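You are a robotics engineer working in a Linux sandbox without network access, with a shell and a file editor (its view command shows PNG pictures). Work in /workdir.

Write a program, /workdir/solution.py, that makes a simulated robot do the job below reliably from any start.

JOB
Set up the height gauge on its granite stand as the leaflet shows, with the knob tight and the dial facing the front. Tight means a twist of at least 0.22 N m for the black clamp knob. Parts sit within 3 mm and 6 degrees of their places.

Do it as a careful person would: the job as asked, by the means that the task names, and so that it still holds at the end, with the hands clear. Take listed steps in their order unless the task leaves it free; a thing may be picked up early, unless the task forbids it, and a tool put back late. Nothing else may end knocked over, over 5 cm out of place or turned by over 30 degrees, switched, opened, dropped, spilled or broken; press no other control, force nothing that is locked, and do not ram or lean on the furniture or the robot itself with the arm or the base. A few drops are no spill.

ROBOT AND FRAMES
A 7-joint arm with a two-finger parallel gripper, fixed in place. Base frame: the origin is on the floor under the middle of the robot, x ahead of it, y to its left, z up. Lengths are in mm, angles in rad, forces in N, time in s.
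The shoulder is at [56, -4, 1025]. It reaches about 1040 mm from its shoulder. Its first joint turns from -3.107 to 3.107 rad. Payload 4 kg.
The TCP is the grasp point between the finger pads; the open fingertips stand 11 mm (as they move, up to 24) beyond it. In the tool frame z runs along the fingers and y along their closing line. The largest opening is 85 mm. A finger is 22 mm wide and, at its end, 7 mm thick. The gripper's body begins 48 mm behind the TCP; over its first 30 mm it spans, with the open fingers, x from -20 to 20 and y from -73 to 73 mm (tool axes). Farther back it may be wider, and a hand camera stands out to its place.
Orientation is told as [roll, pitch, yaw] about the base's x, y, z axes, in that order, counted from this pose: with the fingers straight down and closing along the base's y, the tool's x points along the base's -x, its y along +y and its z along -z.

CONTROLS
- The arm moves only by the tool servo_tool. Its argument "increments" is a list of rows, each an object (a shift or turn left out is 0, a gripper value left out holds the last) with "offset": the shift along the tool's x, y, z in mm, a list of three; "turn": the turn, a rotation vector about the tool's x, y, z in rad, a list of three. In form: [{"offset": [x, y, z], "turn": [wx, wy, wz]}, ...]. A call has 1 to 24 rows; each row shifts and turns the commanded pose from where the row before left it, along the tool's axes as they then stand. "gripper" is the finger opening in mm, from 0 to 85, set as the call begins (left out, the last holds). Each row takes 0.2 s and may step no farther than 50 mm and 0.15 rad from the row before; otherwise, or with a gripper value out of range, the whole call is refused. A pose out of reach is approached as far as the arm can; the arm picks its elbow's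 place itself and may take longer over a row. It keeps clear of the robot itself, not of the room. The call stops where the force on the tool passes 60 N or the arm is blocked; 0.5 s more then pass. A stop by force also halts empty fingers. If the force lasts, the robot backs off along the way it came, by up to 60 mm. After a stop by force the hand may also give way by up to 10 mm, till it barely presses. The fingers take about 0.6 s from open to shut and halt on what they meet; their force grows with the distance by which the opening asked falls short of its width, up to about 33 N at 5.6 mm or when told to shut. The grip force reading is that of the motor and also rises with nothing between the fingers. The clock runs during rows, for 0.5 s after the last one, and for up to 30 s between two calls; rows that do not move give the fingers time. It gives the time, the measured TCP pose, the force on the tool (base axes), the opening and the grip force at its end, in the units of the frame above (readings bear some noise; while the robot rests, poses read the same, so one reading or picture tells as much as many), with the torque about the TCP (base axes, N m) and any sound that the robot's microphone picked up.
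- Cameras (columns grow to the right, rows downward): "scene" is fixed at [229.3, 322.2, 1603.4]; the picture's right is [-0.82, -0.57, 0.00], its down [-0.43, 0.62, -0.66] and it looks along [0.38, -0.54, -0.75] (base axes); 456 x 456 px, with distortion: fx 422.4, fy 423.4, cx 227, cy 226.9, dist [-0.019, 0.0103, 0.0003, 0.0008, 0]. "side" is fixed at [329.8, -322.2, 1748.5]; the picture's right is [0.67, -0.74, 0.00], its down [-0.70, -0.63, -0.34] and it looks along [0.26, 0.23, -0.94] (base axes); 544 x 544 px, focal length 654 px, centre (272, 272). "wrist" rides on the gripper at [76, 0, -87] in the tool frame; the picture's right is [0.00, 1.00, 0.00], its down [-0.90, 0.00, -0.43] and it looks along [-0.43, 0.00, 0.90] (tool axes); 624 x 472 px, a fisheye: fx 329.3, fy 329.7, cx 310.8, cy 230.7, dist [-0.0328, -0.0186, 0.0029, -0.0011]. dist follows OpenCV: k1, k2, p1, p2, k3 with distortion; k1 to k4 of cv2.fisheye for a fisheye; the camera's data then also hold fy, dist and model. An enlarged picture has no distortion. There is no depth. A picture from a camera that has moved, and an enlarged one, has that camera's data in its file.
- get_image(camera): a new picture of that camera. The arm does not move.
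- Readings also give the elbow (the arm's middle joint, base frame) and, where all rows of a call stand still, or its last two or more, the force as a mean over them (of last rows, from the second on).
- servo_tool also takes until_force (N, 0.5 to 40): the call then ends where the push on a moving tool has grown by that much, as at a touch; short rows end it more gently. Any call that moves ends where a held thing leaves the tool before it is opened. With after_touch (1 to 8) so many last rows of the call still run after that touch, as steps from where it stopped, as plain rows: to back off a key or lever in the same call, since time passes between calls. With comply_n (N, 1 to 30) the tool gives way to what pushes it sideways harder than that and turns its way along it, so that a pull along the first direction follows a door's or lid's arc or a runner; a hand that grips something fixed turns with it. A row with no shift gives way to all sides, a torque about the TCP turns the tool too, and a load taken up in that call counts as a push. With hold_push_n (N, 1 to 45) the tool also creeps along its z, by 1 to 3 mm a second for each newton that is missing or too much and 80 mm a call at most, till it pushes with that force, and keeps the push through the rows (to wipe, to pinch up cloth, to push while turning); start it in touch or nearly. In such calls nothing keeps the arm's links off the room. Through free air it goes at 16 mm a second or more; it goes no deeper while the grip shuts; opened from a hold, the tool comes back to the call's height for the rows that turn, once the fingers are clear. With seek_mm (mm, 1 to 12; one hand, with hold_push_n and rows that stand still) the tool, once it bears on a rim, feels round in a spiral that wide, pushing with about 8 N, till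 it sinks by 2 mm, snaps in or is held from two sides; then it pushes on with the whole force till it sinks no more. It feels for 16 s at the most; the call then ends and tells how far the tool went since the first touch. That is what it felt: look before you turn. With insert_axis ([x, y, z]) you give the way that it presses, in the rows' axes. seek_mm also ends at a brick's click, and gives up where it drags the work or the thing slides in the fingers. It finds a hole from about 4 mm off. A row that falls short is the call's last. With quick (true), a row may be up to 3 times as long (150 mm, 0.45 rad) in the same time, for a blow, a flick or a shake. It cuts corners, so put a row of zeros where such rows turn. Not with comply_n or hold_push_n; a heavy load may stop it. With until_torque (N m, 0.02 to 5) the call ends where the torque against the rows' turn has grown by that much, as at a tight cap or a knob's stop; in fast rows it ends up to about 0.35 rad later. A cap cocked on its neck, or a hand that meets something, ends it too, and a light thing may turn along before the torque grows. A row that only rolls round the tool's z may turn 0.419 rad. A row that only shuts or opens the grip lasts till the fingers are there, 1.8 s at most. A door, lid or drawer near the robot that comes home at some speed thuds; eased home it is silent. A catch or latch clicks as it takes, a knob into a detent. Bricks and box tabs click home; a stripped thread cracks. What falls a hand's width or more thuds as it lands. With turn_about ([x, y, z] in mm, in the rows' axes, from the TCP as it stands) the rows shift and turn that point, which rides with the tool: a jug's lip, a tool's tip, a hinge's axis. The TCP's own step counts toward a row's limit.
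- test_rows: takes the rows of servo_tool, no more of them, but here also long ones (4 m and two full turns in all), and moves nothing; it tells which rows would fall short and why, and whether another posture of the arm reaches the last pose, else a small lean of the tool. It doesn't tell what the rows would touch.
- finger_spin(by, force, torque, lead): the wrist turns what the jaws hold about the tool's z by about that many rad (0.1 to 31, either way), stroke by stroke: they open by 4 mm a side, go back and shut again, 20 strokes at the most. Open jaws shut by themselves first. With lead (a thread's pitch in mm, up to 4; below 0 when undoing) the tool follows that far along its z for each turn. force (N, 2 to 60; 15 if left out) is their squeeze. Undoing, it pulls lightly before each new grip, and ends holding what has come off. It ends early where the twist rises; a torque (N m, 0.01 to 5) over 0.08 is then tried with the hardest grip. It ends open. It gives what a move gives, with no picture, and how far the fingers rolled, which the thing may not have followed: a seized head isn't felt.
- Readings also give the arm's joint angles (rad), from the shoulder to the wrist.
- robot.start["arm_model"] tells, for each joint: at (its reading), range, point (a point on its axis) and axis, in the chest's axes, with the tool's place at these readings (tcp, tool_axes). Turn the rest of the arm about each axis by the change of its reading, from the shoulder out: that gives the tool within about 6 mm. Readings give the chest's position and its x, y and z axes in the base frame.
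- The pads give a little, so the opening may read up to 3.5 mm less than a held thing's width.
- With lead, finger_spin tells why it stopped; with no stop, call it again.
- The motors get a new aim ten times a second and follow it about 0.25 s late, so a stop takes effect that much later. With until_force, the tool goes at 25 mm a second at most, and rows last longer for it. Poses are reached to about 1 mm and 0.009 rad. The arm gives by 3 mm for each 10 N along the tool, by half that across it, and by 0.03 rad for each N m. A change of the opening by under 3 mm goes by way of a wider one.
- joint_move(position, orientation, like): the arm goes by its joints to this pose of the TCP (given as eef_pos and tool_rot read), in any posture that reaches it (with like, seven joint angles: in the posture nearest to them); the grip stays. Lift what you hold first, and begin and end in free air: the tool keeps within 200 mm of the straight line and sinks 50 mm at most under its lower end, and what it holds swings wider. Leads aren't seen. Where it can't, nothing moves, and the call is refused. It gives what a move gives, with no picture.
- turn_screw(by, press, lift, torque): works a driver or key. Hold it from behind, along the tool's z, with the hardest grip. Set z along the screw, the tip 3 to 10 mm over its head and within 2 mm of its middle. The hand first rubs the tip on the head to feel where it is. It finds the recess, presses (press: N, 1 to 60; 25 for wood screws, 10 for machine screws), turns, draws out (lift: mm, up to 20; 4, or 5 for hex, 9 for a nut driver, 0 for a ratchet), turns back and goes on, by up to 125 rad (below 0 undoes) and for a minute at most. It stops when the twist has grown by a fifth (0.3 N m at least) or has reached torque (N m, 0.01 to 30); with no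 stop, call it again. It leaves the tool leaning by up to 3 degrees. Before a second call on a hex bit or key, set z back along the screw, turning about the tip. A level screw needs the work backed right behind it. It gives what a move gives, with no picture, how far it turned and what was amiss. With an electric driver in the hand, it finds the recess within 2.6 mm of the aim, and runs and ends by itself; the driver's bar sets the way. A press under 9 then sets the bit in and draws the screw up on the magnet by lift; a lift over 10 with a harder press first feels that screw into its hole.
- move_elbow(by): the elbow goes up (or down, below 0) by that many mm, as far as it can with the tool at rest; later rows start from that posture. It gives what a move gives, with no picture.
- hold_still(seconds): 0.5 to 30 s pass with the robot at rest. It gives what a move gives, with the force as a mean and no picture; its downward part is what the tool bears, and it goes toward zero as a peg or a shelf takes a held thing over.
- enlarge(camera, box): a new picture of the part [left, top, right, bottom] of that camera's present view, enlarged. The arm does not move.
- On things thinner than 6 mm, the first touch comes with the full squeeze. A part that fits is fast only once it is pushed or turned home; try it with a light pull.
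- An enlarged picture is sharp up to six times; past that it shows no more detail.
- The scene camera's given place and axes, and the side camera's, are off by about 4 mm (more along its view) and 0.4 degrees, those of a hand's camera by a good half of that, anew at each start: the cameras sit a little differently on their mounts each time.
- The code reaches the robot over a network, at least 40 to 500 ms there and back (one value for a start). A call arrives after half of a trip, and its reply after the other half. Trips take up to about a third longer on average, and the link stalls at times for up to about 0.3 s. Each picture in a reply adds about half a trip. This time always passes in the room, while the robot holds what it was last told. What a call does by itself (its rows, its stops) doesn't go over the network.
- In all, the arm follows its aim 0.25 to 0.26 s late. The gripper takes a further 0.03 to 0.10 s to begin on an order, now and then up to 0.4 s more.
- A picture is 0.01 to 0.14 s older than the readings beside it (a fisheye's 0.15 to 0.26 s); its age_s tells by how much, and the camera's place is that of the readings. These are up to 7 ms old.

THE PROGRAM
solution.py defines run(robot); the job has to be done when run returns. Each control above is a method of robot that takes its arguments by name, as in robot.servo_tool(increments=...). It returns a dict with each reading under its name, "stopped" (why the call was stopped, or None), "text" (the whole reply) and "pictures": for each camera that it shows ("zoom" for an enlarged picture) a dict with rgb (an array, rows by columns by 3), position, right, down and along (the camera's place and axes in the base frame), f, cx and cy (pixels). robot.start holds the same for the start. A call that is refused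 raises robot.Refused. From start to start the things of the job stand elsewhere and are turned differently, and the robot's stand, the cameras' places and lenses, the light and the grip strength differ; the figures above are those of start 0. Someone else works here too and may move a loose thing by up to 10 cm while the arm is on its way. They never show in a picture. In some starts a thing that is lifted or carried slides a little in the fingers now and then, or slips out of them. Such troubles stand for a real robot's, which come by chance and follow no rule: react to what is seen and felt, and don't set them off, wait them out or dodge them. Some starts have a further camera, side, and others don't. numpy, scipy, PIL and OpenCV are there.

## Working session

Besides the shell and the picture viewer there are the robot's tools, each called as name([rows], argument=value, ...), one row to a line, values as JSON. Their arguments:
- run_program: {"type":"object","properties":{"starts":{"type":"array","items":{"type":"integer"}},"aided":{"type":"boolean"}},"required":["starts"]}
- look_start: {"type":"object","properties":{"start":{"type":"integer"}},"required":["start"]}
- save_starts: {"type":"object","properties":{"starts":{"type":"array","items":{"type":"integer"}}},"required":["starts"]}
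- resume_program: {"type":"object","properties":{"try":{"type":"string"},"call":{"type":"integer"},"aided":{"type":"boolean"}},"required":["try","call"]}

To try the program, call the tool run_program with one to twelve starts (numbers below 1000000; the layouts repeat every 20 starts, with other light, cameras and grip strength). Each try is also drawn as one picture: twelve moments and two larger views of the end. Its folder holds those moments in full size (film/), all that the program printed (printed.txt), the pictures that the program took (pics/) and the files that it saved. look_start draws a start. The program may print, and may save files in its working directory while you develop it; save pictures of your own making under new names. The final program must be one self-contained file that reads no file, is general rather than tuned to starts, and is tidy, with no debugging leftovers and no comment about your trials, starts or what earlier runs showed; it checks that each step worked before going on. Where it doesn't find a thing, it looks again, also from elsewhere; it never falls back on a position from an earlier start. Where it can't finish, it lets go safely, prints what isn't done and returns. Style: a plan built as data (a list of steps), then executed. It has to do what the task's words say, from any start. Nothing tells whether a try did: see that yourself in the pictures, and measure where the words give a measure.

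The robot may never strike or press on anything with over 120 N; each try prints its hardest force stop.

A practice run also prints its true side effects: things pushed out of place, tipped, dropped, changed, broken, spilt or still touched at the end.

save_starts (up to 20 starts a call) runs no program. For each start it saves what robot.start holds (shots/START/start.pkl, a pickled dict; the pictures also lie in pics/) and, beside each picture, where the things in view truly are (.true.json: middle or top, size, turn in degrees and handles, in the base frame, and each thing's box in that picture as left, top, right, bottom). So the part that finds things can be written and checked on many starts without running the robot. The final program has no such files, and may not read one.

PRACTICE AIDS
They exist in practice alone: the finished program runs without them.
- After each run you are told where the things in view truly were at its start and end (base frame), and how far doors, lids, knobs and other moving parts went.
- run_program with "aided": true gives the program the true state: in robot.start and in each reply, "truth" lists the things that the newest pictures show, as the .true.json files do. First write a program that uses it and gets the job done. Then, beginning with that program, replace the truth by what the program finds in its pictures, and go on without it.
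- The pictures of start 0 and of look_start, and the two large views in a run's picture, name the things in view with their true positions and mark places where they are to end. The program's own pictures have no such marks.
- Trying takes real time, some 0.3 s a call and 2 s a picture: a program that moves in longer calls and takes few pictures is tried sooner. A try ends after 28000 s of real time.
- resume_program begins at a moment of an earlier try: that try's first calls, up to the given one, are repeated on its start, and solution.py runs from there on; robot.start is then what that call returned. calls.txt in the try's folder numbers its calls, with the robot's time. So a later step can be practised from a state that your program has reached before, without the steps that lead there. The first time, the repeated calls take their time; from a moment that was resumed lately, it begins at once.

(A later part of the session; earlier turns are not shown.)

run_program(starts=[220,221,222,223,224,225,226,227], aided=false)

```text
start 220: the program ran to its end; ended at 633 s after 239 calls; force stops 0; side effects: none; picture: runs/031_start220/film.png
truly, at the start (base frame, mm): granite gauge stand middle [653.0, -102.0, 831.0], turned 103.0 degrees; round anvil middle [480.0, -69.0, 752.0], turned 65.0 degrees; brass height sleeve middle [470.0, -178.0, 794.0], turned -98.0 degrees; blue gauge arm middle [601.0, -366.0, 752.0], turned -96.0 degrees; dial gauge middle [717.0, -245.0, 801.0], turned 177.0 degrees; black clamp knob middle [533.0, -234.0, 751.0], turned -99.0 degrees; worn felt middle [590.0, -530.0, 752.0], turned -90.0 degrees; gauge holder middle [680.0, -250.0, 764.0], turned -90.0 degrees; brass hand nut middle [640.0,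 -680.0, 869.0], turned -90.0 degrees
truly, at the end (base frame, mm): granite gauge stand middle [668.0, -47.0, 831.0], turned 102.0 degrees; round anvil middle [698.0, -40.0, 780.0], turned 38.0 degrees; brass height sleeve middle [634.0, -54.0, 832.0], turned -84.0 degrees; blue gauge arm middle [664.0, -48.0, 898.0], turned 102.0 degrees; dial gauge middle [697.0, -40.0, 923.0], turned 103.0 degrees; black clamp knob middle [634.0, -54.0, 921.0], turned -68.0 degrees; anvil holder middle [520.0, 90.0, 747.0], turned -90.0 degrees
measure the stand: the stand is not where it was
The height gauge is set up.

start 221: the program ran to its end; ended at 602 s after 230 calls; force stops 0; side effects: none; picture: runs/031_start221/film.png
truly, at the start (base frame, mm): granite gauge stand middle [550.0, -4.0, 831.0], turned -96.0 degrees; round anvil middle [513.0, 234.0, 752.0], turned 22.0 degrees; brass height sleeve middle [617.0, 163.0, 794.0], turned -152.0 degrees; blue gauge arm middle [388.0, -7.0, 752.0], turned -107.0 degrees; dial gauge middle [582.0, -182.0, 801.0], turned -106.0 degrees; black clamp knob middle [426.0, -210.0, 751.0], turned -104.0 degrees; anvil holder middle [420.0, 190.0, 747.0], turned -90.0 degrees; red hose plug middle [475.0, 445.0, 748.0], turned -176.0 degrees; green hose plug middle [425.0, 445.0, 748.0], turned -176.0 degrees; yellow hose plug middle [525.0, 445.0, 748.0], turned -176.0 degrees; blue hose plug middle [375.0, 445.0, 748.0], turned -176.0 degrees
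truly, at the end (base frame, mm): granite gauge stand middle [550.0, -4.0, 831.0], turned -96.0 degrees; round anvil middle [520.0, -1.0, 780.0], turned 37.0 degrees; brass height sleeve middle [584.0, -8.0, 832.0], turned 178.0 degrees; blue gauge arm middle [554.0, -4.0, 898.0], turned -97.0 degrees; dial gauge middle [520.0, 0.0, 923.0], turned -96.0 degrees; black clamp knob middle [585.0, -8.0, 921.0], turned -116.0 degrees; anvil holder middle [420.0, 190.0, 747.0], turned -90.0 degrees; gauge holder middle [582.0, -182.0, 764.0], turned -106.0 degrees; leaflet middle [779.0, -58.0, 873.0], turned -88.0 degrees
The height gauge is set up.

start 222: the program ran to its end; ended at 450 s after 144 calls; force stops 0; side effects: none; picture: runs/031_start222/film.png
truly, at the start (base frame, mm): granite gauge stand middle [530.0, 30.0, 831.0], turned -90.0 degrees; round anvil middle [387.0, 28.0, 752.0], turned -117.0 degrees; brass height sleeve middle [634.0, 8.0, 794.0], turned 59.0 degrees; blue gauge arm middle [371.0, -84.0, 752.0], turned 166.0 degrees; dial gauge middle [620.0, -167.0, 801.0], turned -98.0 degrees; black clamp knob middle [501.0, -162.0, 751.0], turned -36.0 degrees; anvil holder middle [420.0, 190.0, 747.0], turned -90.0 degrees; leaflet middle [788.0, 7.0, 873.0], turned -85.0 degrees
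truly, at the end (base frame, mm): granite gauge stand middle [530.0, 30.0, 831.0], turned -90.0 degrees; round anvil middle [500.0, 31.0, 780.0], turned 6.0 degrees; brass height sleeve middle [623.0, 74.0, 756.0], turned 10.0 degrees; blue gauge arm middle [371.0, -84.0, 752.0], turned 166.0 degrees; dial gauge middle [620.0, -167.0, 801.0], turned -98.0 degrees; black clamp knob middle [501.0, -162.0, 751.0], turned -36.0 degrees; leaflet middle [788.0, 7.0, 873.0], turned -85.0 degrees; gauge holder middle [620.0, -167.0, 764.0], turned -98.0 degrees; anvil holder middle [420.0, 190.0, 747.0], turned -90.0 degrees
put the sleeve over the column: the brass sleeve slipped out of the fingers
put the sleeve over the column: no grip brings the brass sleeve to its place
put the sleeve over the column: no grip brings the brass sleeve to its place
put the sleeve over the column: no grip brings the brass sleeve to its place
put the sleeve over the column: no grip brings the brass sleeve to its place
put the sleeve over the column: no grip brings the brass sleeve to its place
Not done: put the sleeve over the column; put the arm onto the column; screw the knob on tight; put the dial gauge into the arm, facing the front; take the hand away

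start 223: the program ran to its end; ended at 608 s after 229 calls; force stops 0; side effects: none; picture: runs/031_start223/film.png
truly, at the start (base frame, mm): granite gauge stand middle [609.0, -166.0, 831.0], turned -26.0 degrees; round anvil middle [591.0, 34.0, 752.0], turned 32.0 degrees; brass height sleeve middle [543.0, -303.0, 794.0], turned -26.0 degrees; blue gauge arm middle [449.0, -197.0, 752.0], turned 15.0 degrees; dial gauge middle [645.0, -386.0, 801.0], turned -77.0 degrees; black clamp knob middle [382.0, -393.0, 751.0], turned -37.0 degrees; anvil holder middle [470.0, -10.0, 747.0], turned -90.0 degrees; leaflet middle [828.0, -196.0, 873.0], turned -89.0 degrees
truly, at the end (base frame, mm): granite gauge stand middle [609.0, -166.0, 831.0], turned -26.0 degrees; round anvil middle [596.0, -193.0, 780.0], turned -38.0 degrees; brass height sleeve middle [625.0, -134.0, 832.0], turned -8.0 degrees; blue gauge arm middle [611.0, -162.0, 898.0], turned -27.0 degrees; dial gauge middle [596.0, -192.0, 923.0], turned -26.0 degrees; black clamp knob middle [625.0, -134.0, 921.0], turned -18.0 degrees; anvil holder middle [470.0, -10.0, 747.0], turned -90.0 degrees; blue hose plug middle [425.0, 245.0, 748.0], turned -176.0 degrees; green hose plug middle [475.0, 245.0, 748.0], turned -176.0 degrees
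The height gauge is set up.

start 224: the program ran to its end; ended at 772 s after 277 calls; force stops 0; side effects: none; picture: runs/031_start224/film.png
truly, at the start (base frame, mm): granite gauge stand middle [658.0, -129.0, 831.0], turned -83.0 degrees; round anvil middle [697.0, 155.0, 752.0], turned 70.0 degrees; brass height sleeve middle [471.0, -65.0, 794.0], turned -39.0 degrees; blue gauge arm middle [538.0, -63.0, 752.0], turned -6.0 degrees; dial gauge middle [705.0, -314.0, 801.0], turned -101.0 degrees; black clamp knob middle [554.0, -268.0, 751.0], turned 6.0 degrees; gauge holder middle [705.0, -314.0, 764.0], turned -101.0 degrees
truly, at the end (base frame, mm): granite gauge stand middle [658.0, -129.0, 831.0], turned -82.0 degrees; round anvil middle [628.0, -133.0, 780.0], turned 15.0 degrees; brass height sleeve middle [692.0, -125.0, 832.0], turned -38.0 degrees; blue gauge arm middle [662.0, -128.0, 898.0], turned -83.0 degrees; dial gauge middle [628.0, -133.0, 923.0], turned -82.0 degrees; black clamp knob middle [692.0, -124.0, 921.0], turned -20.0 degrees; anvil holder middle [570.0, 40.0, 747.0], turned -90.0 degrees
The height gauge is set up.

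start 225: the program ran to its end; ended at 637 s after 236 calls; force stops 0; side effects: none; picture: runs/031_start225/film.png
truly, at the start (base frame, mm): granite gauge stand middle [627.0, -95.0, 831.0], turned -97.0 degrees; round anvil middle [688.0, 69.0, 752.0], turned 28.0 degrees; brass height sleeve middle [477.0, -100.0, 794.0], turned -119.0 degrees; blue gauge arm middle [462.0, -240.0, 752.0], turned -147.0 degrees; dial gauge middle [671.0, -295.0, 801.0], turned -67.0 degrees; black clamp knob middle [583.0, -237.0, 751.0], turned 22.0 degrees; blue hose plug middle [475.0, 345.0, 748.0], turned -176.0 degrees; green hose plug middle [525.0, 345.0, 748.0], turned -176.0 degrees; anvil holder middle [520.0, 90.0, 747.0], turned -90.0 degrees; red hose plug middle [575.0, 345.0, 748.0], turned -176.0 degrees; yellow hose plug middle [625.0, 345.0, 748.0], turned -176.0 degrees
truly, at the end (base frame, mm): granite gauge stand middle [628.0, -95.0, 831.0], turned -97.0 degrees; round anvil middle [598.0, -92.0, 780.0], turned -28.0 degrees; brass height sleeve middle [662.0, -99.0, 832.0], turned -112.0 degrees; blue gauge arm middle [632.0, -95.0, 898.0], turned -97.0 degrees; dial gauge middle [598.0, -91.0, 923.0], turned -96.0 degrees; black clamp knob middle [662.0, -99.0, 921.0], turned 64.0 degrees; anvil holder middle [520.0, 90.0, 747.0], turned -90.0 degrees
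The height gauge is set up.

start 226: the program ran to its end; ended at 631 s after 237 calls; force stops 0; side effects: none; picture: runs/031_start226/film.png
truly, at the start (base frame, mm): granite gauge stand middle [703.0, -44.0, 831.0], turned -112.0 degrees; round anvil middle [766.0, 99.0, 752.0], turned 178.0 degrees; brass height sleeve middle [551.0, -100.0, 794.0], turned -48.0 degrees; blue gauge arm middle [536.0, 25.0, 752.0], turned -96.0 degrees; dial gauge middle [711.0, -236.0, 801.0], turned -107.0 degrees; black clamp knob middle [609.0, -230.0, 751.0], turned 48.0 degrees; anvil holder middle [570.0, 140.0, 747.0], turned -90.0 degrees; blue hose plug middle [525.0, 395.0, 748.0], turned -176.0 degrees; green hose plug middle [575.0, 395.0, 748.0], turned -176.0 degrees
truly, at the end (base frame, mm): granite gauge stand middle [703.0, -44.0, 831.0], turned -112.0 degrees; round anvil middle [675.0, -33.0, 780.0], turned -173.0 degrees; brass height sleeve middle [735.0, -57.0, 832.0], turned -38.0 degrees; blue gauge arm middle [707.0, -45.0, 898.0], turned -113.0 degrees; dial gauge middle [676.0, -32.0, 923.0], turned -112.0 degrees; black clamp knob middle [735.0, -57.0, 921.0], turned -23.0 degrees; anvil holder middle [570.0, 140.0, 747.0], turned -90.0 degrees
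The height gauge is set up.

start 227: the program ran to its end; ended at 581 s after 223 calls; force stops 0; side effects: none; picture: runs/031_start227/film.png
truly, at the start (base frame, mm): granite gauge stand middle [570.0, -1.0, 831.0], turned -106.0 degrees; round anvil middle [583.0, 266.0, 752.0], turned -32.0 degrees; brass height sleeve middle [486.0, -181.0, 794.0], turned 76.0 degrees; blue gauge arm middle [396.0, 4.0, 752.0], turned 1.0 degrees; dial gauge middle [602.0, -162.0, 801.0], turned -108.0 degrees; black clamp knob middle [568.0, -271.0, 751.0], turned -132.0 degrees; gauge holder middle [602.0, -162.0, 764.0], turned -108.0 degrees; leaflet middle [797.0, -64.0, 873.0], turned -86.0 degrees; anvil holder middle [470.0, 140.0, 747.0], turned -90.0 degrees
truly, at the end (base frame, mm): granite gauge stand middle [570.0, -1.0, 831.0], turned -106.0 degrees; round anvil middle [541.0, 7.0, 780.0], turned 55.0 degrees; brass height sleeve middle [604.0, -10.0, 832.0], turned 100.0 degrees; blue gauge arm middle [574.0, -2.0, 898.0], turned -106.0 degrees; dial gauge middle [541.0, 8.0, 923.0], turned -106.0 degrees; black clamp knob middle [603.0, -11.0, 921.0], turned -93.0 degrees; anvil holder middle [470.0, 140.0, 747.0], turned -90.0 degrees; gauge holder middle [602.0, -163.0, 764.0], turned -108.0 degrees
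The height gauge is set up.
```

View /workdir/runs/031_start222/film.png

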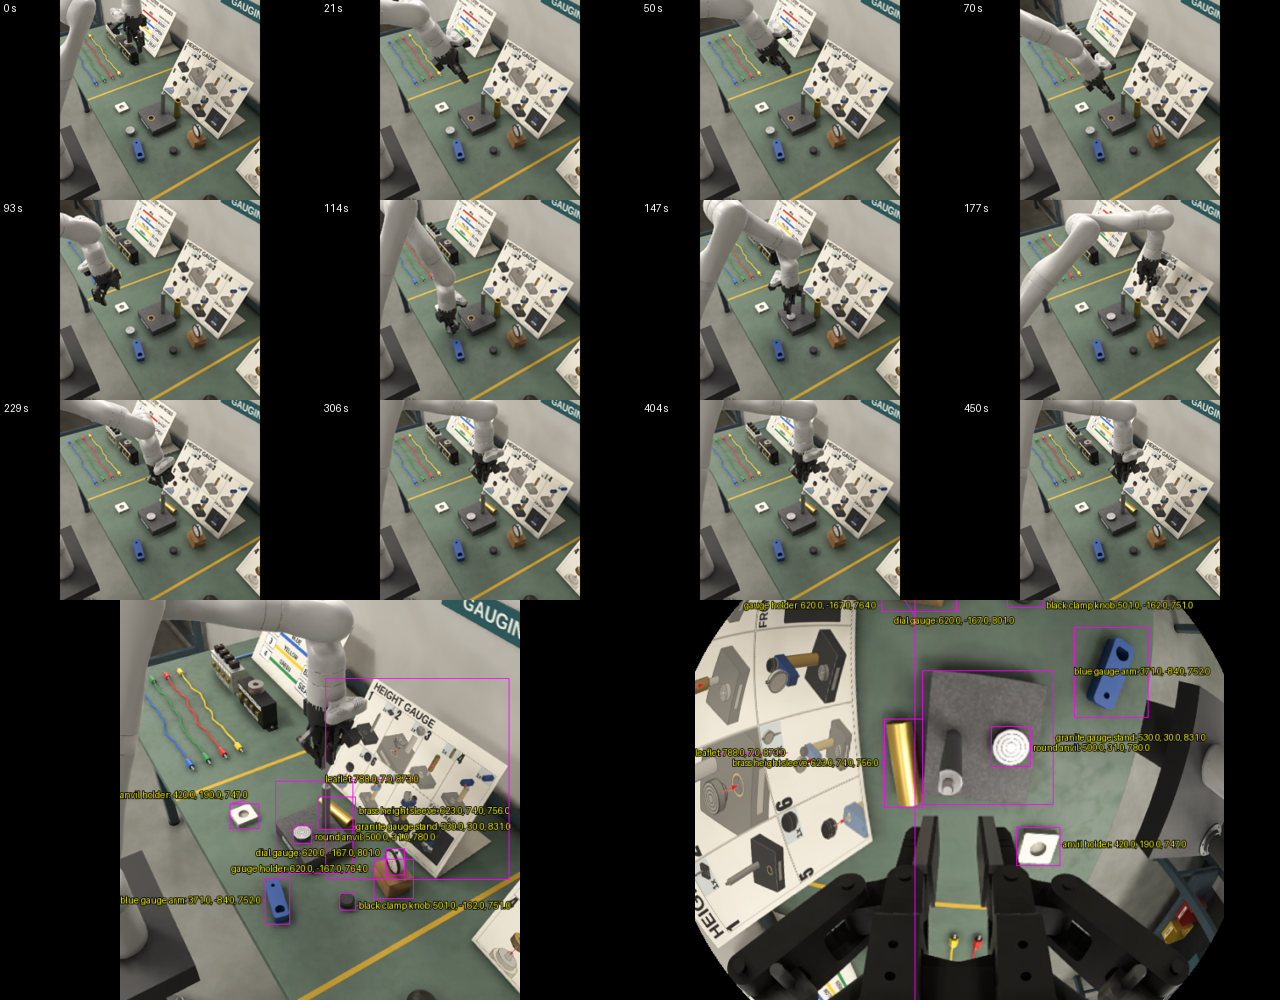

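```bash
cd /workdir; wc -l src/*; tail -60 runs/031_start222/calls.txt | cut -c1-200; ls runs/031_start222/pics | tail -20
```

```text
  184 src/a_geometry.py
  184 src/b_things.py
  415 src/c_vision.py
  463 src/d_motion.py
  108 src/e_grips.py
  532 src/f_job.py
 1886 total
85 185.0 s servo_tool
86 186.5 s servo_tool
87 187.7 s servo_tool
88 188.9 s hold_still
89 189.1 s enlarge
90 193.2 s servo_tool
91 194.7 s servo_tool
92 196.5 s servo_tool
93 198.2 s servo_tool
94 200.6 s servo_tool
95 201.8 s hold_still
96 202.1 s enlarge
97 205.1 s servo_tool
98 206.4 s hold_still
99 206.6 s get_image
100 212.8 s servo_tool
101 216.5 s servo_tool
102 217.8 s hold_still
103 218.0 s enlarge
104 223.9 s servo_tool
105 229.4 s servo_tool
106 230.7 s hold_still
107 230.9 s enlarge
108 255.6 s servo_tool
109 261.4 s servo_tool
110 266.9 s servo_tool
111 268.2 s hold_still
112 268.4 s enlarge
113 274.3 s servo_tool
114 279.8 s servo_tool
115 281.1 s hold_still
116 281.3 s enlarge
117 306.1 s servo_tool
118 311.9 s servo_tool
119 317.4 s servo_tool
120 318.6 s hold_still
121 318.9 s enlarge
122 324.7 s servo_tool
123 330.3 s servo_tool
124 331.5 s hold_still
125 331.8 s enlarge
126 356.2 s servo_tool
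127 361.4 s servo_tool
128 366.4 s servo_tool
129 367.7 s hold_still
130 368.0 s enlarge
131 373.2 s servo_tool
132 378.2 s servo_tool
133 379.4 s hold_still
134 379.6 s enlarge
135 403.7 s servo_tool
136 408.8 s servo_tool
137 413.8 s servo_tool
138 415.0 s hold_still
139 415.3 s enlarge
140 420.5 s servo_tool
141 425.5 s servo_tool
142 426.7 s hold_still
143 426.9 s enlarge
144 450.3 s servo_tool
130_zoom.json
130_zoom.png
135_zoom.json
135_zoom.png
141_zoom.json
141_zoom.png
146_zoom.json
146_zoom.png
152_zoom.json
152_zoom.png
157_zoom.json
157_zoom.png
163_zoom.json
163_zoom.png
168_zoom.json
168_zoom.png
174_zoom.json
174_zoom.png
179_zoom.json
179_zoom.png
```

```bash
cd /workdir; cat src/f_job.py
```

```text
# ---------------------------------------------------------------- finding things

BENCH_HEIGHT = 740  # a first guess; it is measured at the stand
LOOKOUTS = [hand_pose(np.array([x, y, z, 0, -lean, PI + yaw])) for x, y, z, lean, yaw in (
    (440, 0, 1090, 0.44, 0), (440, -220, 1090, 0.44, 0), (440, 220, 1090, 0.44, 0),
    (620, -200, 1070, 0.44, -0.3), (620, 150, 1070, 0.44, 0.3), (360, -120, 1070, 0.1, 0), (360, 180, 1070, 0.1, 0))]
STAND_VIEWS = [(380, 0, 0.45), (280, 1.6, 0.3), (240, 0, 0), (240, 0, 0.6), (280, -1.6, 0.3)]  # distance, roll, lean
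GOOD_SHARE = 0.55  # of a thing's edges that a picture has to show

# A part's pose on the stand; how far over it the part stops when it is put in; and how far
# over that stop the part passes into its hole.
Seat = namedtuple("Seat", "pose rest entries")
SEATS = {ANVIL: Seat(SOCKET @ shift(z=28), 0, [10]), SLEEVE: Seat(COLUMN @ shift(z=38), 0, [131]),
         ARM: Seat(COLUMN @ shift(z=146), 0, [23]), KNOB: Seat(COLUMN @ shift(z=170), 7.7, [4.3]),
         DIAL: Seat(SOCKET @ shift(z=202), 0, [40, 26])}


class Finder:
    """Keeps the poses of the things up to date.  fitted has those of the parts on the stand, in its frame."""

    def __init__(self, hand, camera):
        self.hand, self.camera, self.bench = hand, camera, hand.bench
        self.poses, self.fitted, self.view = self.bench.poses, {}, None

    def seat_of(self, part):
        return self.poses[STAND] @ SEATS[part].pose

    def rest_of(self, part, heading=0.0):
        """Where a part stops when it is put into its seat."""
        pose = raised(self.seat_of(part), SEATS[part].rest) @ turn(UP * heading)
        if part is DIAL:
            pose[:2, 3] = (self.poses[ARM] @ DIAL_HOLE)[:2, 3]
        return pose

    def shape(self, thing):
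        return STAND.carrying(self.fitted.items()) if thing is STAND else thing

    def landmarks(self, thing):
        """The shape to measure.  Once they hide its socket and column, anvil and knob mark the stand."""
        if thing is STAND and KNOB in self.fitted:
            return STAND.carrying((part, SEATS[part].pose) for part in (ANVIL, KNOB))
        return thing

    def record(self, thing, pose):
        self.poses[thing] = pose
        if thing is STAND:
            self.poses.update({part: pose @ seat for part, seat in self.fitted.items()})
        elif thing in self.fitted:
            self.fitted[thing] = inverse(self.poses[STAND]) @ pose

    def lose(self, thing):
        for lost in [thing, *self.fitted] if thing is STAND else [thing]:
            self.bench.lose(lost)

    def overview(self, lookout):
        self.hand.travel(lookout)
        overview = Overview(self.camera.whole(), self.bench.height)
        self.bench.add_mat(overview)
        return overview

    def guesses(self, thing, overview, least, tops=()):
        """Poses, on the bench or on some tops, at which the looks of an overview fit the thing; the best first."""
        def bonus(guess):
            return 0.2 * any(np.linalg.norm(guess.pose[:3, 3] - spot) < 50 and guess.kind == 0 for spot in usual)

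        def doubt(guess):
            return 0.3 * self.bench.remoteness(thing, guess.pose) - guess.merit - bonus(guess)

        def is_likely(guess):
            return (guess.colour + bonus(guess) > least and not self.bench.is_taken(thing, guess.pose)
                    and view.shows(place(guess.pose, thing.skin), others).mean() > 0.6)

        view, others, guesses = overview.view, self.bench.solids(thing), []
        usual = [place(self.poses[HOLDER], UP * 70)] if thing is DIAL and HOLDER in self.poses else []
        spots = [(spot, self.bench.height) for spot in overview.spots(thing, others) + usual]
        for spot, floor in spots + [(top + UP * 10, top[2]) for top in tops]:
            matches = sorted(match_looks(self.shape(thing), [view], spot, floor, coarse=2), key=doubt)
            guesses += itertools.islice(filter(is_likely, matches), 1)
        return [guess.pose for guess in sorted(guesses, key=doubt)]

    def identify(self, thing, guess, views, floors):
        fit = recognise(views, self.shape(thing), thing.centre(guess), floors, self.bench.solids(thing))
        if fit.share < (0.45 if thing is HOLDER else GOOD_SHARE) or self.bench.is_taken(thing, fit.pose):
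            return False
        self.record(thing, fit.pose)
        return True

    def spot(self, thing, overview):
        """Tries the likeliest places of an overview for the thing, each in a close-up."""
        return any(self.identify(thing, guess, [self.camera.close_up(place(guess, thing.skin), 35)],
                                 [self.bench.height]) for guess in self.guesses(thing, overview, 0.62)[:2])

    def examine(self, part, guess):
        """Looks from two sides, and from a safe height, for a part that may lie anyhow near a guess."""
        views = []
        self.poses[part] = guess
        try:
            for _ in range(2):
                ways = [unit(view.eye - part.centre(guess)) for view in views] + [UP]
                self.hand.travel(self.camera.viewpoint(part, guess, 340, not_from=ways))
                views.append(self.camera.close_up(place(guess, part.skin), 35))
        finally:
            del self.poses[part]
        return self.identify(part, guess, views, self.bench.floors(views[0].eye, part.centre(guess)))

    def measure(self, thing, play=None):
        """Fits a thing anew from where the hand is; tells whether it is still there."""
        pose, others = self.poses[thing], self.bench.solids(thing)
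        self.view = self.camera.close_up(place(pose, thing.skin), 12)
        fit = refit([self.view], self.landmarks(thing), pose, others, play or (ON_FLOOR if thing is STAND else LOOSE))
        flat = thing.alike(thing.laid(fit.pose, self.bench.height), fit.pose)
        if thing is not STAND and apart(flat, fit.pose)[0] < 8:
            flat = polish([self.view], thing, flat, frame(thing.centre(flat)), ON_FLOOR, others)
            fit = flat if flat.share > 0.9 * fit.share else fit
        if fit.share > GOOD_SHARE:
            self.record(thing, thing.alike(fit.pose, pose))
        return fit.share > GOOD_SHARE

    def confirm(self, thing):
        """Goes near and measures the thing."""
        self.hand.travel(self.camera.viewpoint(thing, self.poses[thing], 150 + 1.6 * thing.radius, not_from=[UP]))
        return self.measure(thing)

    def find(self, thing):
        """Makes sure of a thing's pose; searches for it where it is gone."""
        if thing in self.poses:
            pose = self.poses[thing]
            if pose[2, 2] > 0.99 and self.confirm(thing):
                return
            self.lose(thing)
            if thing is not STAND and self.examine(thing, pose):
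                return
        self.search(thing)

    def search(self, thing):
        """Looks where the thing was seen last, then from one lookout after another."""
        lookouts, tried, last = LOOKOUTS, [], self.bench.last_seen.get(thing)
        self.hand.rise(LOOKOUTS[-1][2, 3])
        if last is not None:
            if thing is not STAND and self.has_dropped_in(thing, last):
                return
            lookouts = [self.camera.lookout(last, LOOKOUTS[0][2, 3])] + lookouts
        for lookout in lookouts:
            overview = self.overview(lookout)
            if thing is STAND:
                if self.spot(STAND, overview):
                    return
                continue
            if thing is DIAL:
                self.spot(HOLDER, overview)
            untried = (guess for guess in self.guesses(thing, overview, 0.55, self.bench.tops())
                       if all(np.linalg.norm(thing.centre(guess) - other) > 20 for other in tried))
            for guess in itertools.islice(untried, 2):
                if self.examine(thing, guess):
                    return
                tried.append(thing.centre(guess))
        raise Trouble(f"the {thing.name} is not found")

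    def has_dropped_in(self, part, last):
        """Whether a part that was last seen near its seat sits there."""
        pose = self.rest_of(part)
        if np.linalg.norm((part.centre(pose) - last)[:2]) < 120:
            self.poses[part] = pose
            if self.confirm(part):
                return True
            del self.poses[part]
        return False

    def survey(self):
        """Looks the whole bench over."""
        missing = [STAND, HOLDER, TILE, ARM, SLEEVE, ANVIL, KNOB, DIAL]
        for count, lookout in enumerate(LOOKOUTS):
            if count >= 3 and set(missing) <= {HOLDER, TILE}:
                return
            overview = self.overview(lookout)
            for ends in overview.boards * (count < 3):
                self.bench.add_board(*ends)
            missing = [thing for thing in missing if not self.spot(thing, overview)]

    def calibrate(self):
        """Finds how the camera sits on the hand from several views of the stand."""
        lens, views, poses = self.camera.lens, [], []
        if STAND not in self.poses:
            self.search(STAND)
        for distance, roll, lean in STAND_VIEWS:
            self.hand.travel(self.camera.viewpoint(STAND, self.poses[STAND], distance, roll, lean))
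            if not self.measure(STAND, (20, 20, 10, 0.02, 0.02, 0.5)):
                self.lose(STAND)
                raise Trouble("the stand is not where it was")
            views.append(self.view)
            poses.append(inverse(self.view.pose) @ self.poses[STAND])

        def misfit(x):
            stand = frame(x[6:9]) @ turn(UP * x[9])
            errors = [inverse(stand) @ view.given @ twist(x[:6]) @ pose for view, pose in zip(views, poses)]
            return np.r_[x[:3] / 20, x[3:6] * 10, np.ravel([[e[:3, 3], rotation_vector(e) * 50] for e in errors])]

        stand = self.poses[STAND]
        x = least_squares(misfit, np.r_[np.zeros(6), stand[:3, 3], np.arctan2(stand[1, 0], stand[0, 0])]).x
        lens.mount, stand, others = twist(x[:6]), frame(x[6:9]) @ turn(UP * x[9]), self.bench.solids(STAND)
        stand = fit_edges(views, STAND, stand, stand, (20, 20, 5, 0.001, 0.001, 0.5), others,
                          (1.5, 1, 1, 0.7, 0.6, 0.6), mount_play=[2] * 3 + [0.005] * 3)
        if min(edge_quality([view], STAND, stand, others)[0] for view in views) < GOOD_SHARE:
            lens.mount = HERE
            raise Trouble("the views of the stand disagree")
        self.poses[STAND], self.bench.height = stand, stand[2, 3]

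    def measure_load(self):
        """Fits the held part, which may have slid or tipped between the pads."""
        hand, part = self.hand, self.hand.load
        points = place(hand.pose @ hand.load_pose, part.skin)
        views = [self.camera.close_up(np.vstack([points, points + 20 * hand.pose[:3, 2]]), 12, past_load=False)]
        tool = self.camera.hand_at(views[0])
        pose, axes = tool @ hand.load_pose, tool @ shift(z=fingertip(hand.opening) - 10)
        slid = [rough for tip in (0.05, 0.4) for rough in
                explore(views, part, frame(13 * tool[:3, 2]) @ pose, axes, (12, 0, 23, 0, tip, 0), 1.2)]
        poses = [explore(views, part, rough, axes, (3, 0, 3, 0, 0.1, 0), 0.6, count=1)[0] for rough in [pose] + slid]
        fit = unless_beaten(polish(views, part, pose, axes, UNMOVED),
                            (polish(views, part, near, axes, IN_HAND) for near in [pose] + poses))
        if part is DIAL and hand.load_width > 50:  # its round case can roll between the pads
            rolled = explore(views, part, fit.pose, fit.pose @ FACING, (0.3, 0.3, 0.3, 0, 0, 0.4), 0.6)
            fit = unless_beaten(fit, (polish(views, part, near, axes, ROLLING) for near in rolled))
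        if fit.share > 0.5:
            hand.load_pose = inverse(tool) @ fit.pose


# ---------------------------------------------------------------- the job

CLEAR_HEIGHT, HOVER = 1000, 30
PITCH, CATCH, TIGHT = 1.25, 6, 0.32  # the knob's thread, the turn that starts it, and its twist in N m
HEADINGS = np.arange(12) * PI / 6
PATIENCE, MOVES = 5, 6


class Job:
    def __init__(self, robot):
        self.mishaps = Trouble, robot.Refused, ValueError, LookupError, ArithmeticError, cv2.error
        self.bench = Bench(BENCH_HEIGHT)
        self.hand = Hand(robot, self.bench)
        self.finder = Finder(self.hand, Camera(robot, self.hand))
        self.poses = self.bench.poses

    # ---- where the parts go

    def is_seated(self, part, headroom=0):
        error = inverse(self.finder.seat_of(part)) @ self.poses[part]
        offset = error[:3, 3] - UP * np.clip(error[2, 3], 0, headroom)
        tilt = np.linalg.norm(swing(UP, error[:3, 2]))
        yaw = 0 if part.is_round else abs(np.arctan2(error[1, 0], error[0, 0]))
        return np.linalg.norm(offset) < (2 if part is DIAL else 2.5) and tilt < 0.075 and yaw < 0.06

    def knob_limits(self):
        """The hand turns the knob from right above; it leans only where the arm is too short for that."""
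        reach, above = self.hand.reach, raised(self.finder.rest_of(KNOB), 40) @ FINGERS_DOWN
        return ON_AXIS if reach.posture(above)[0] < reach.longest - 5 else ACROSS_AXIS

    def seat_station(self, part, heading=0.0):
        limits = self.knob_limits() if part is KNOB else ANYHOW
        return Station(self.hand, part, self.finder.rest_of(part, heading), limits, heading)

    def spare_stations(self, part):
        """Places where a part can be left, to be taken in another grip."""
        stations, rests = [], {ARM: ARM.rests[:1], DIAL: DIAL.rests[1:3]}.get(part, part.rests)
        for spot in self.bench.free_spots(self.hand.reach, 2, part):
            for rest, count in rests:
                for heading in HEADINGS[:count]:
                    pose = frame(spot) @ turn(UP * heading) @ frame(-part.centre(rest) * [1, 1, 0]) @ rest
                    stations.append(Station(self.hand, part, pose))
                    if part is ARM:  # set down on an edge, it tips flat
                        stations.append(Station(self.hand, ARM, ARM.on(pose @ turn(Y * -0.75), spot[2]), ASLANT))
                        stations[-1].afterwards = stations[-2]
        return stations

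    def plan_move(self, part):
        def other_stations():
            headings = HEADINGS[1:] if part is DIAL else []
            return self.spare_stations(part) + [self.seat_station(part, heading) for heading in headings]

        starts = [Station(self.hand, part, part.tidied(self.poses[part]) @ twin) for twin in part.twins]
        return first_move(starts, self.seat_station(part), other_stations)

    # ---- handling the parts

    def grip(self, part, hold, play=LOOSE):
        hand, reach = self.hand, self.hand.reach
        hand.set_opening(hold.width + FINGER_ROOM)
        hand.travel(reach.within(backed(self.poses[part] @ hold.pose, APPROACH), 5))
        if not self.finder.measure(part, play):
            raise Trouble(f"the {part.name} is not where it was")
        grip = self.poses[part] @ hold.pose
        near = reach.within(backed(grip, APPROACH - 15), 5)
        hand.follow(hand.line_to(hand.aim, near))
        hand.settle(near, tolerance=1.5)
        if not hand.slide(grip[:3, 3] - near[:3, 3], 6):
            raise Trouble(f"the fingers met something on the way to the {part.name}")
        hand.settle(grip, tolerance=0.8)
        hand.set_opening(0)
        if not -4.5 < hand.opening - hold.width < 2:
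            raise Trouble(f"the fingers missed the {part.name}")

    def pick(self, part, move):
        self.poses[part] = move.start.pose
        self.grip(part, move.hold)
        self.bench.lose(part)
        self.hand.take(part, move.hold)
        safe_bite = min(self.hand.bite() - 3, 7)
        self.lift()
        self.finder.measure_load()
        if self.hand.bite() < safe_bite:
            self.let_go()
            raise Trouble(f"the {part.name} slid to the fingertips")

    def lift(self):
        """Draws the held part up till it is free, or lets go where it sticks."""
        hand, part = self.hand, self.hand.load
        if not hand.slide(UP * self.bench.way_out(part, hand.pose @ hand.load_pose), 15):
            self.release()
            raise Trouble(f"the {part.name} sticks")

    def hover(self, station):
        """Carries the held part to above a station, if its grip allows; gives the hand's pose there."""
        hand = self.hand
        _, put = station.rate(hand.hold())
        if put is None:
            return None
        hand.load_pose = inverse(put)
        hand.travel(hand.reach.within(raised(station.pose @ put, station.lift + HOVER), 8))
        self.finder.measure_load()
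        return station.pose @ put

    def insert(self, part, heading):
        """Brings the held part into its seat; tells whether it went in."""
        finder, is_confirmed = self.finder, False
        for _ in range(5):
            station = self.seat_station(part, heading)
            planned = self.hover(station)
            if planned is None:
                break
            if not (finder.measure(STAND) or is_confirmed):
                finder.find(STAND)
                is_confirmed = True
                continue
            if part is DIAL:
                finder.measure(ARM, ON_FLOOR)
            seat = finder.rest_of(part, heading)
            distance, angle = apart(planned, seat @ inverse(self.hand.load_pose))
            if distance < 5 and angle < 0.07 and len(station.grips(self.hand.hold())[0]):
                if self.lower(part, seat, station.lift):
                    return True
                self.lift()
                is_confirmed = False
        return False

    def lower(self, part, seat, lift):
        """Lowers the held part till it bears on its seat, feeling for the hole where it meets the rim."""
        hand = self.hand
        goal, tip = seat @ inverse(hand.load_pose), place(hand.load_pose, UP * part.skin[:, 2].min())
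        stops = [hand.reach.within(raised(goal, lift + HOVER), 8)]
        stops += [raised(goal, entry + 2.5) for entry in SEATS[part].entries]
        hand.settle(stops[0], tip, 1.5)
        for last, stop in zip(stops, stops[1:]):
            if not hand.slide(stop[:3, 3] - last[:3, 3], 6):
                return False
            hand.settle(stop, tip)
        home = goal[2, 3] + min(SEATS[part].entries[-1] - 1.8, 4.5)
        for _ in range(3):
            if hand.slide(UP * -8, 10, step=1) and hand.slide(UP * (min(goal[2, 3] - hand.pose[2, 3], 0) - 10), 8):
                return False
            if hand.pose[2, 3] > home:
                hand.feel(4, 10)
            if hand.pose[2, 3] < home:
                return hand.pose[2, 3] > goal[2, 3] - 6
        return False

    def put_down(self, wished=None):
        """Sets the held part on the mat: at a wished station, or else at the easiest one."""
        hand, part = self.hand, self.hand.load
        if not (wished and wished.rate(hand.hold())[0] < np.inf):
            wished = min(self.spare_stations(part), key=lambda station: station.rate(hand.hold())[0])
        if self.hover(wished) is not None:
            hand.follow(hand.line_to(hand.aim, raised(wished.pose @ inverse(hand.load_pose), wished.lift + 5)))
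        self.let_go()

    def let_go(self):
        """Lowers the held part till it touches, and opens the fingers."""
        hand, part = self.hand, self.hand.load
        height = place(hand.pose @ hand.load_pose, part.skin)[:, 2].min() - self.bench.height
        hand.slide(UP * -(height + 8), 3, step=1.5)
        self.release()

    def release(self):
        hand = self.hand
        if hand.load:
            self.poses[hand.load], hand.load = hand.pose @ hand.load_pose, None
        hand.set_opening(hand.opening + FINGER_ROOM)
        hand.follow(hand.line_to(hand.aim, backed(hand.aim, APPROACH)))

    def spin_knob(self, angle):
        """Turns the knob on its thread; tells whether that made it tight."""
        height = self.hand.pose[2, 3]
        is_tight = self.hand.screw(self.poses[KNOB][:3, 3], angle, TIGHT, PITCH)
        self.poses[KNOB] = raised(self.poses[KNOB], self.hand.pose[2, 3] - height)
        return is_tight

    # ---- the steps of the plan

    def start(self):
        self.hand.straighten()
        self.hand.set_opening(85)
        self.finder.survey()

    def measure_stand(self):
        self.finder.calibrate()

    def find_missing(self):
        for part in SEATS:
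            if part not in self.poses:
                self.finder.search(part)

    def fit(self, part):
        """Moves a part, in as many grips as it takes, till it is seen in its seat."""
        finder = self.finder
        for _ in range(MOVES):
            if STAND not in self.poses:
                finder.search(STAND)
            finder.find(part)
            if self.is_seated(part, SEATS[part].rest):
                if part is not KNOB:
                    finder.fitted[part] = SEATS[part].pose
                return
            move = self.plan_move(part)
            self.pick(part, move)
            if move.end.heading is None:
                self.put_down(move.end)
            elif self.insert(part, move.end.heading):
                self.leave_in_seat(part, move.end.heading)
            else:
                self.put_down()
        raise Trouble(f"the {part.name} does not come to sit right")

    def leave_in_seat(self, part, heading):
        """Lets go of a part in its seat; the knob is first started on its thread."""
        finder = self.finder
        if part is KNOB:
            self.poses[KNOB] = finder.rest_of(KNOB)
            self.spin_knob(CATCH)
        if part is DIAL:
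            self.centre_dial()
        self.release()
        if not finder.measure(STAND):
            self.bench.lose(part)
            finder.find(STAND)
        self.poses[part] = finder.rest_of(part, heading)

    def centre_dial(self):
        """The arm has play on the column: the held dial gauge swings it to right over the anvil."""
        hand, across = self.hand, self.poses[STAND][:3, 0]
        collar = place(hand.load_pose, UP * -31.5)
        error = (self.finder.seat_of(DIAL)[:3, 3] - place(hand.pose, collar)) @ across
        hand.settle(frame(across * error) @ hand.pose, collar, 0.7)
        self.finder.record(ARM, self.finder.seat_of(ARM))

    def tighten(self):
        """Starts the knob on its thread, takes it anew on the axis, and turns it till the twist rises."""
        self.fit(KNOB)
        self.poses[KNOB] = frame(self.poses[KNOB][:3, 3])
        start, end = (Station(self.hand, KNOB, pose, self.knob_limits())
                      for pose in (self.poses[KNOB], self.finder.seat_of(KNOB)))
        self.grip(KNOB, first_move([start], end, list).hold, ON_FLOOR)
        lowest = self.finder.seat_of(KNOB)[2, 3] - 2.5
        tight = any(self.spin_knob(31) for _ in range(8) if self.poses[KNOB][2, 3] > lowest)
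        self.release()
        self.finder.find(KNOB)
        if not (tight and self.is_seated(KNOB)):
            raise Trouble("the knob does not draw tight")
        self.finder.fitted[KNOB] = SEATS[KNOB].pose
        self.finder.find(STAND)
        self.finder.measure(ARM, ON_FLOOR)

    def withdraw(self):
        self.hand.travel(HOME)

    # ---- carrying out the plan

    def recover(self):
        """After trouble: sets down what is held, and gets the hand clear."""
        hand = self.hand
        stages = [(lambda: hand.load, self.lift), (lambda: hand.load, self.put_down), (lambda: hand.load, self.let_go),
                  (lambda: hand.room(hand.pose) < 20 or hand.opening < 15, self.release),
                  (lambda: True, lambda: hand.rise(CLEAR_HEIGHT))]
        for is_needed, stage in stages:
            hand.aim = hand.pose
            with contextlib.suppress(*self.mishaps):
                if is_needed():
                    stage()

    def attempt(self, name, action, arguments):
        """Carries out a step, starting it anew after trouble, unless the same trouble keeps coming."""
        troubles = Counter()
        while max(troubles.values(), default=0) < PATIENCE and troubles.total() < 3 * PATIENCE:
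            try:
                action(self, *arguments)
                return True
            except self.mishaps as mishap:
                print(f"{name}: {mishap}")
                troubles[str(mishap)] += 1
                self.recover()
        return False


PLAN = [
    ("look the bench over", Job.start, ()),
    ("measure the stand", Job.measure_stand, ()),
    ("find all the parts", Job.find_missing, ()),
    ("put the anvil into the socket", Job.fit, (ANVIL,)),
    ("put the sleeve over the column", Job.fit, (SLEEVE,)),
    ("put the arm onto the column", Job.fit, (ARM,)),
    ("screw the knob on tight", Job.tighten, ()),
    ("put the dial gauge into the arm, facing the front", Job.fit, (DIAL,)),
    ("take the hand away", Job.withdraw, ()),
]


def run(robot):
    job = Job(robot)
    for index, step in enumerate(PLAN):
        if not job.attempt(*step):
            print("Not done: " + "; ".join(name for name, _, _ in PLAN[index:]))
            return
    print("The height gauge is set up.")
```

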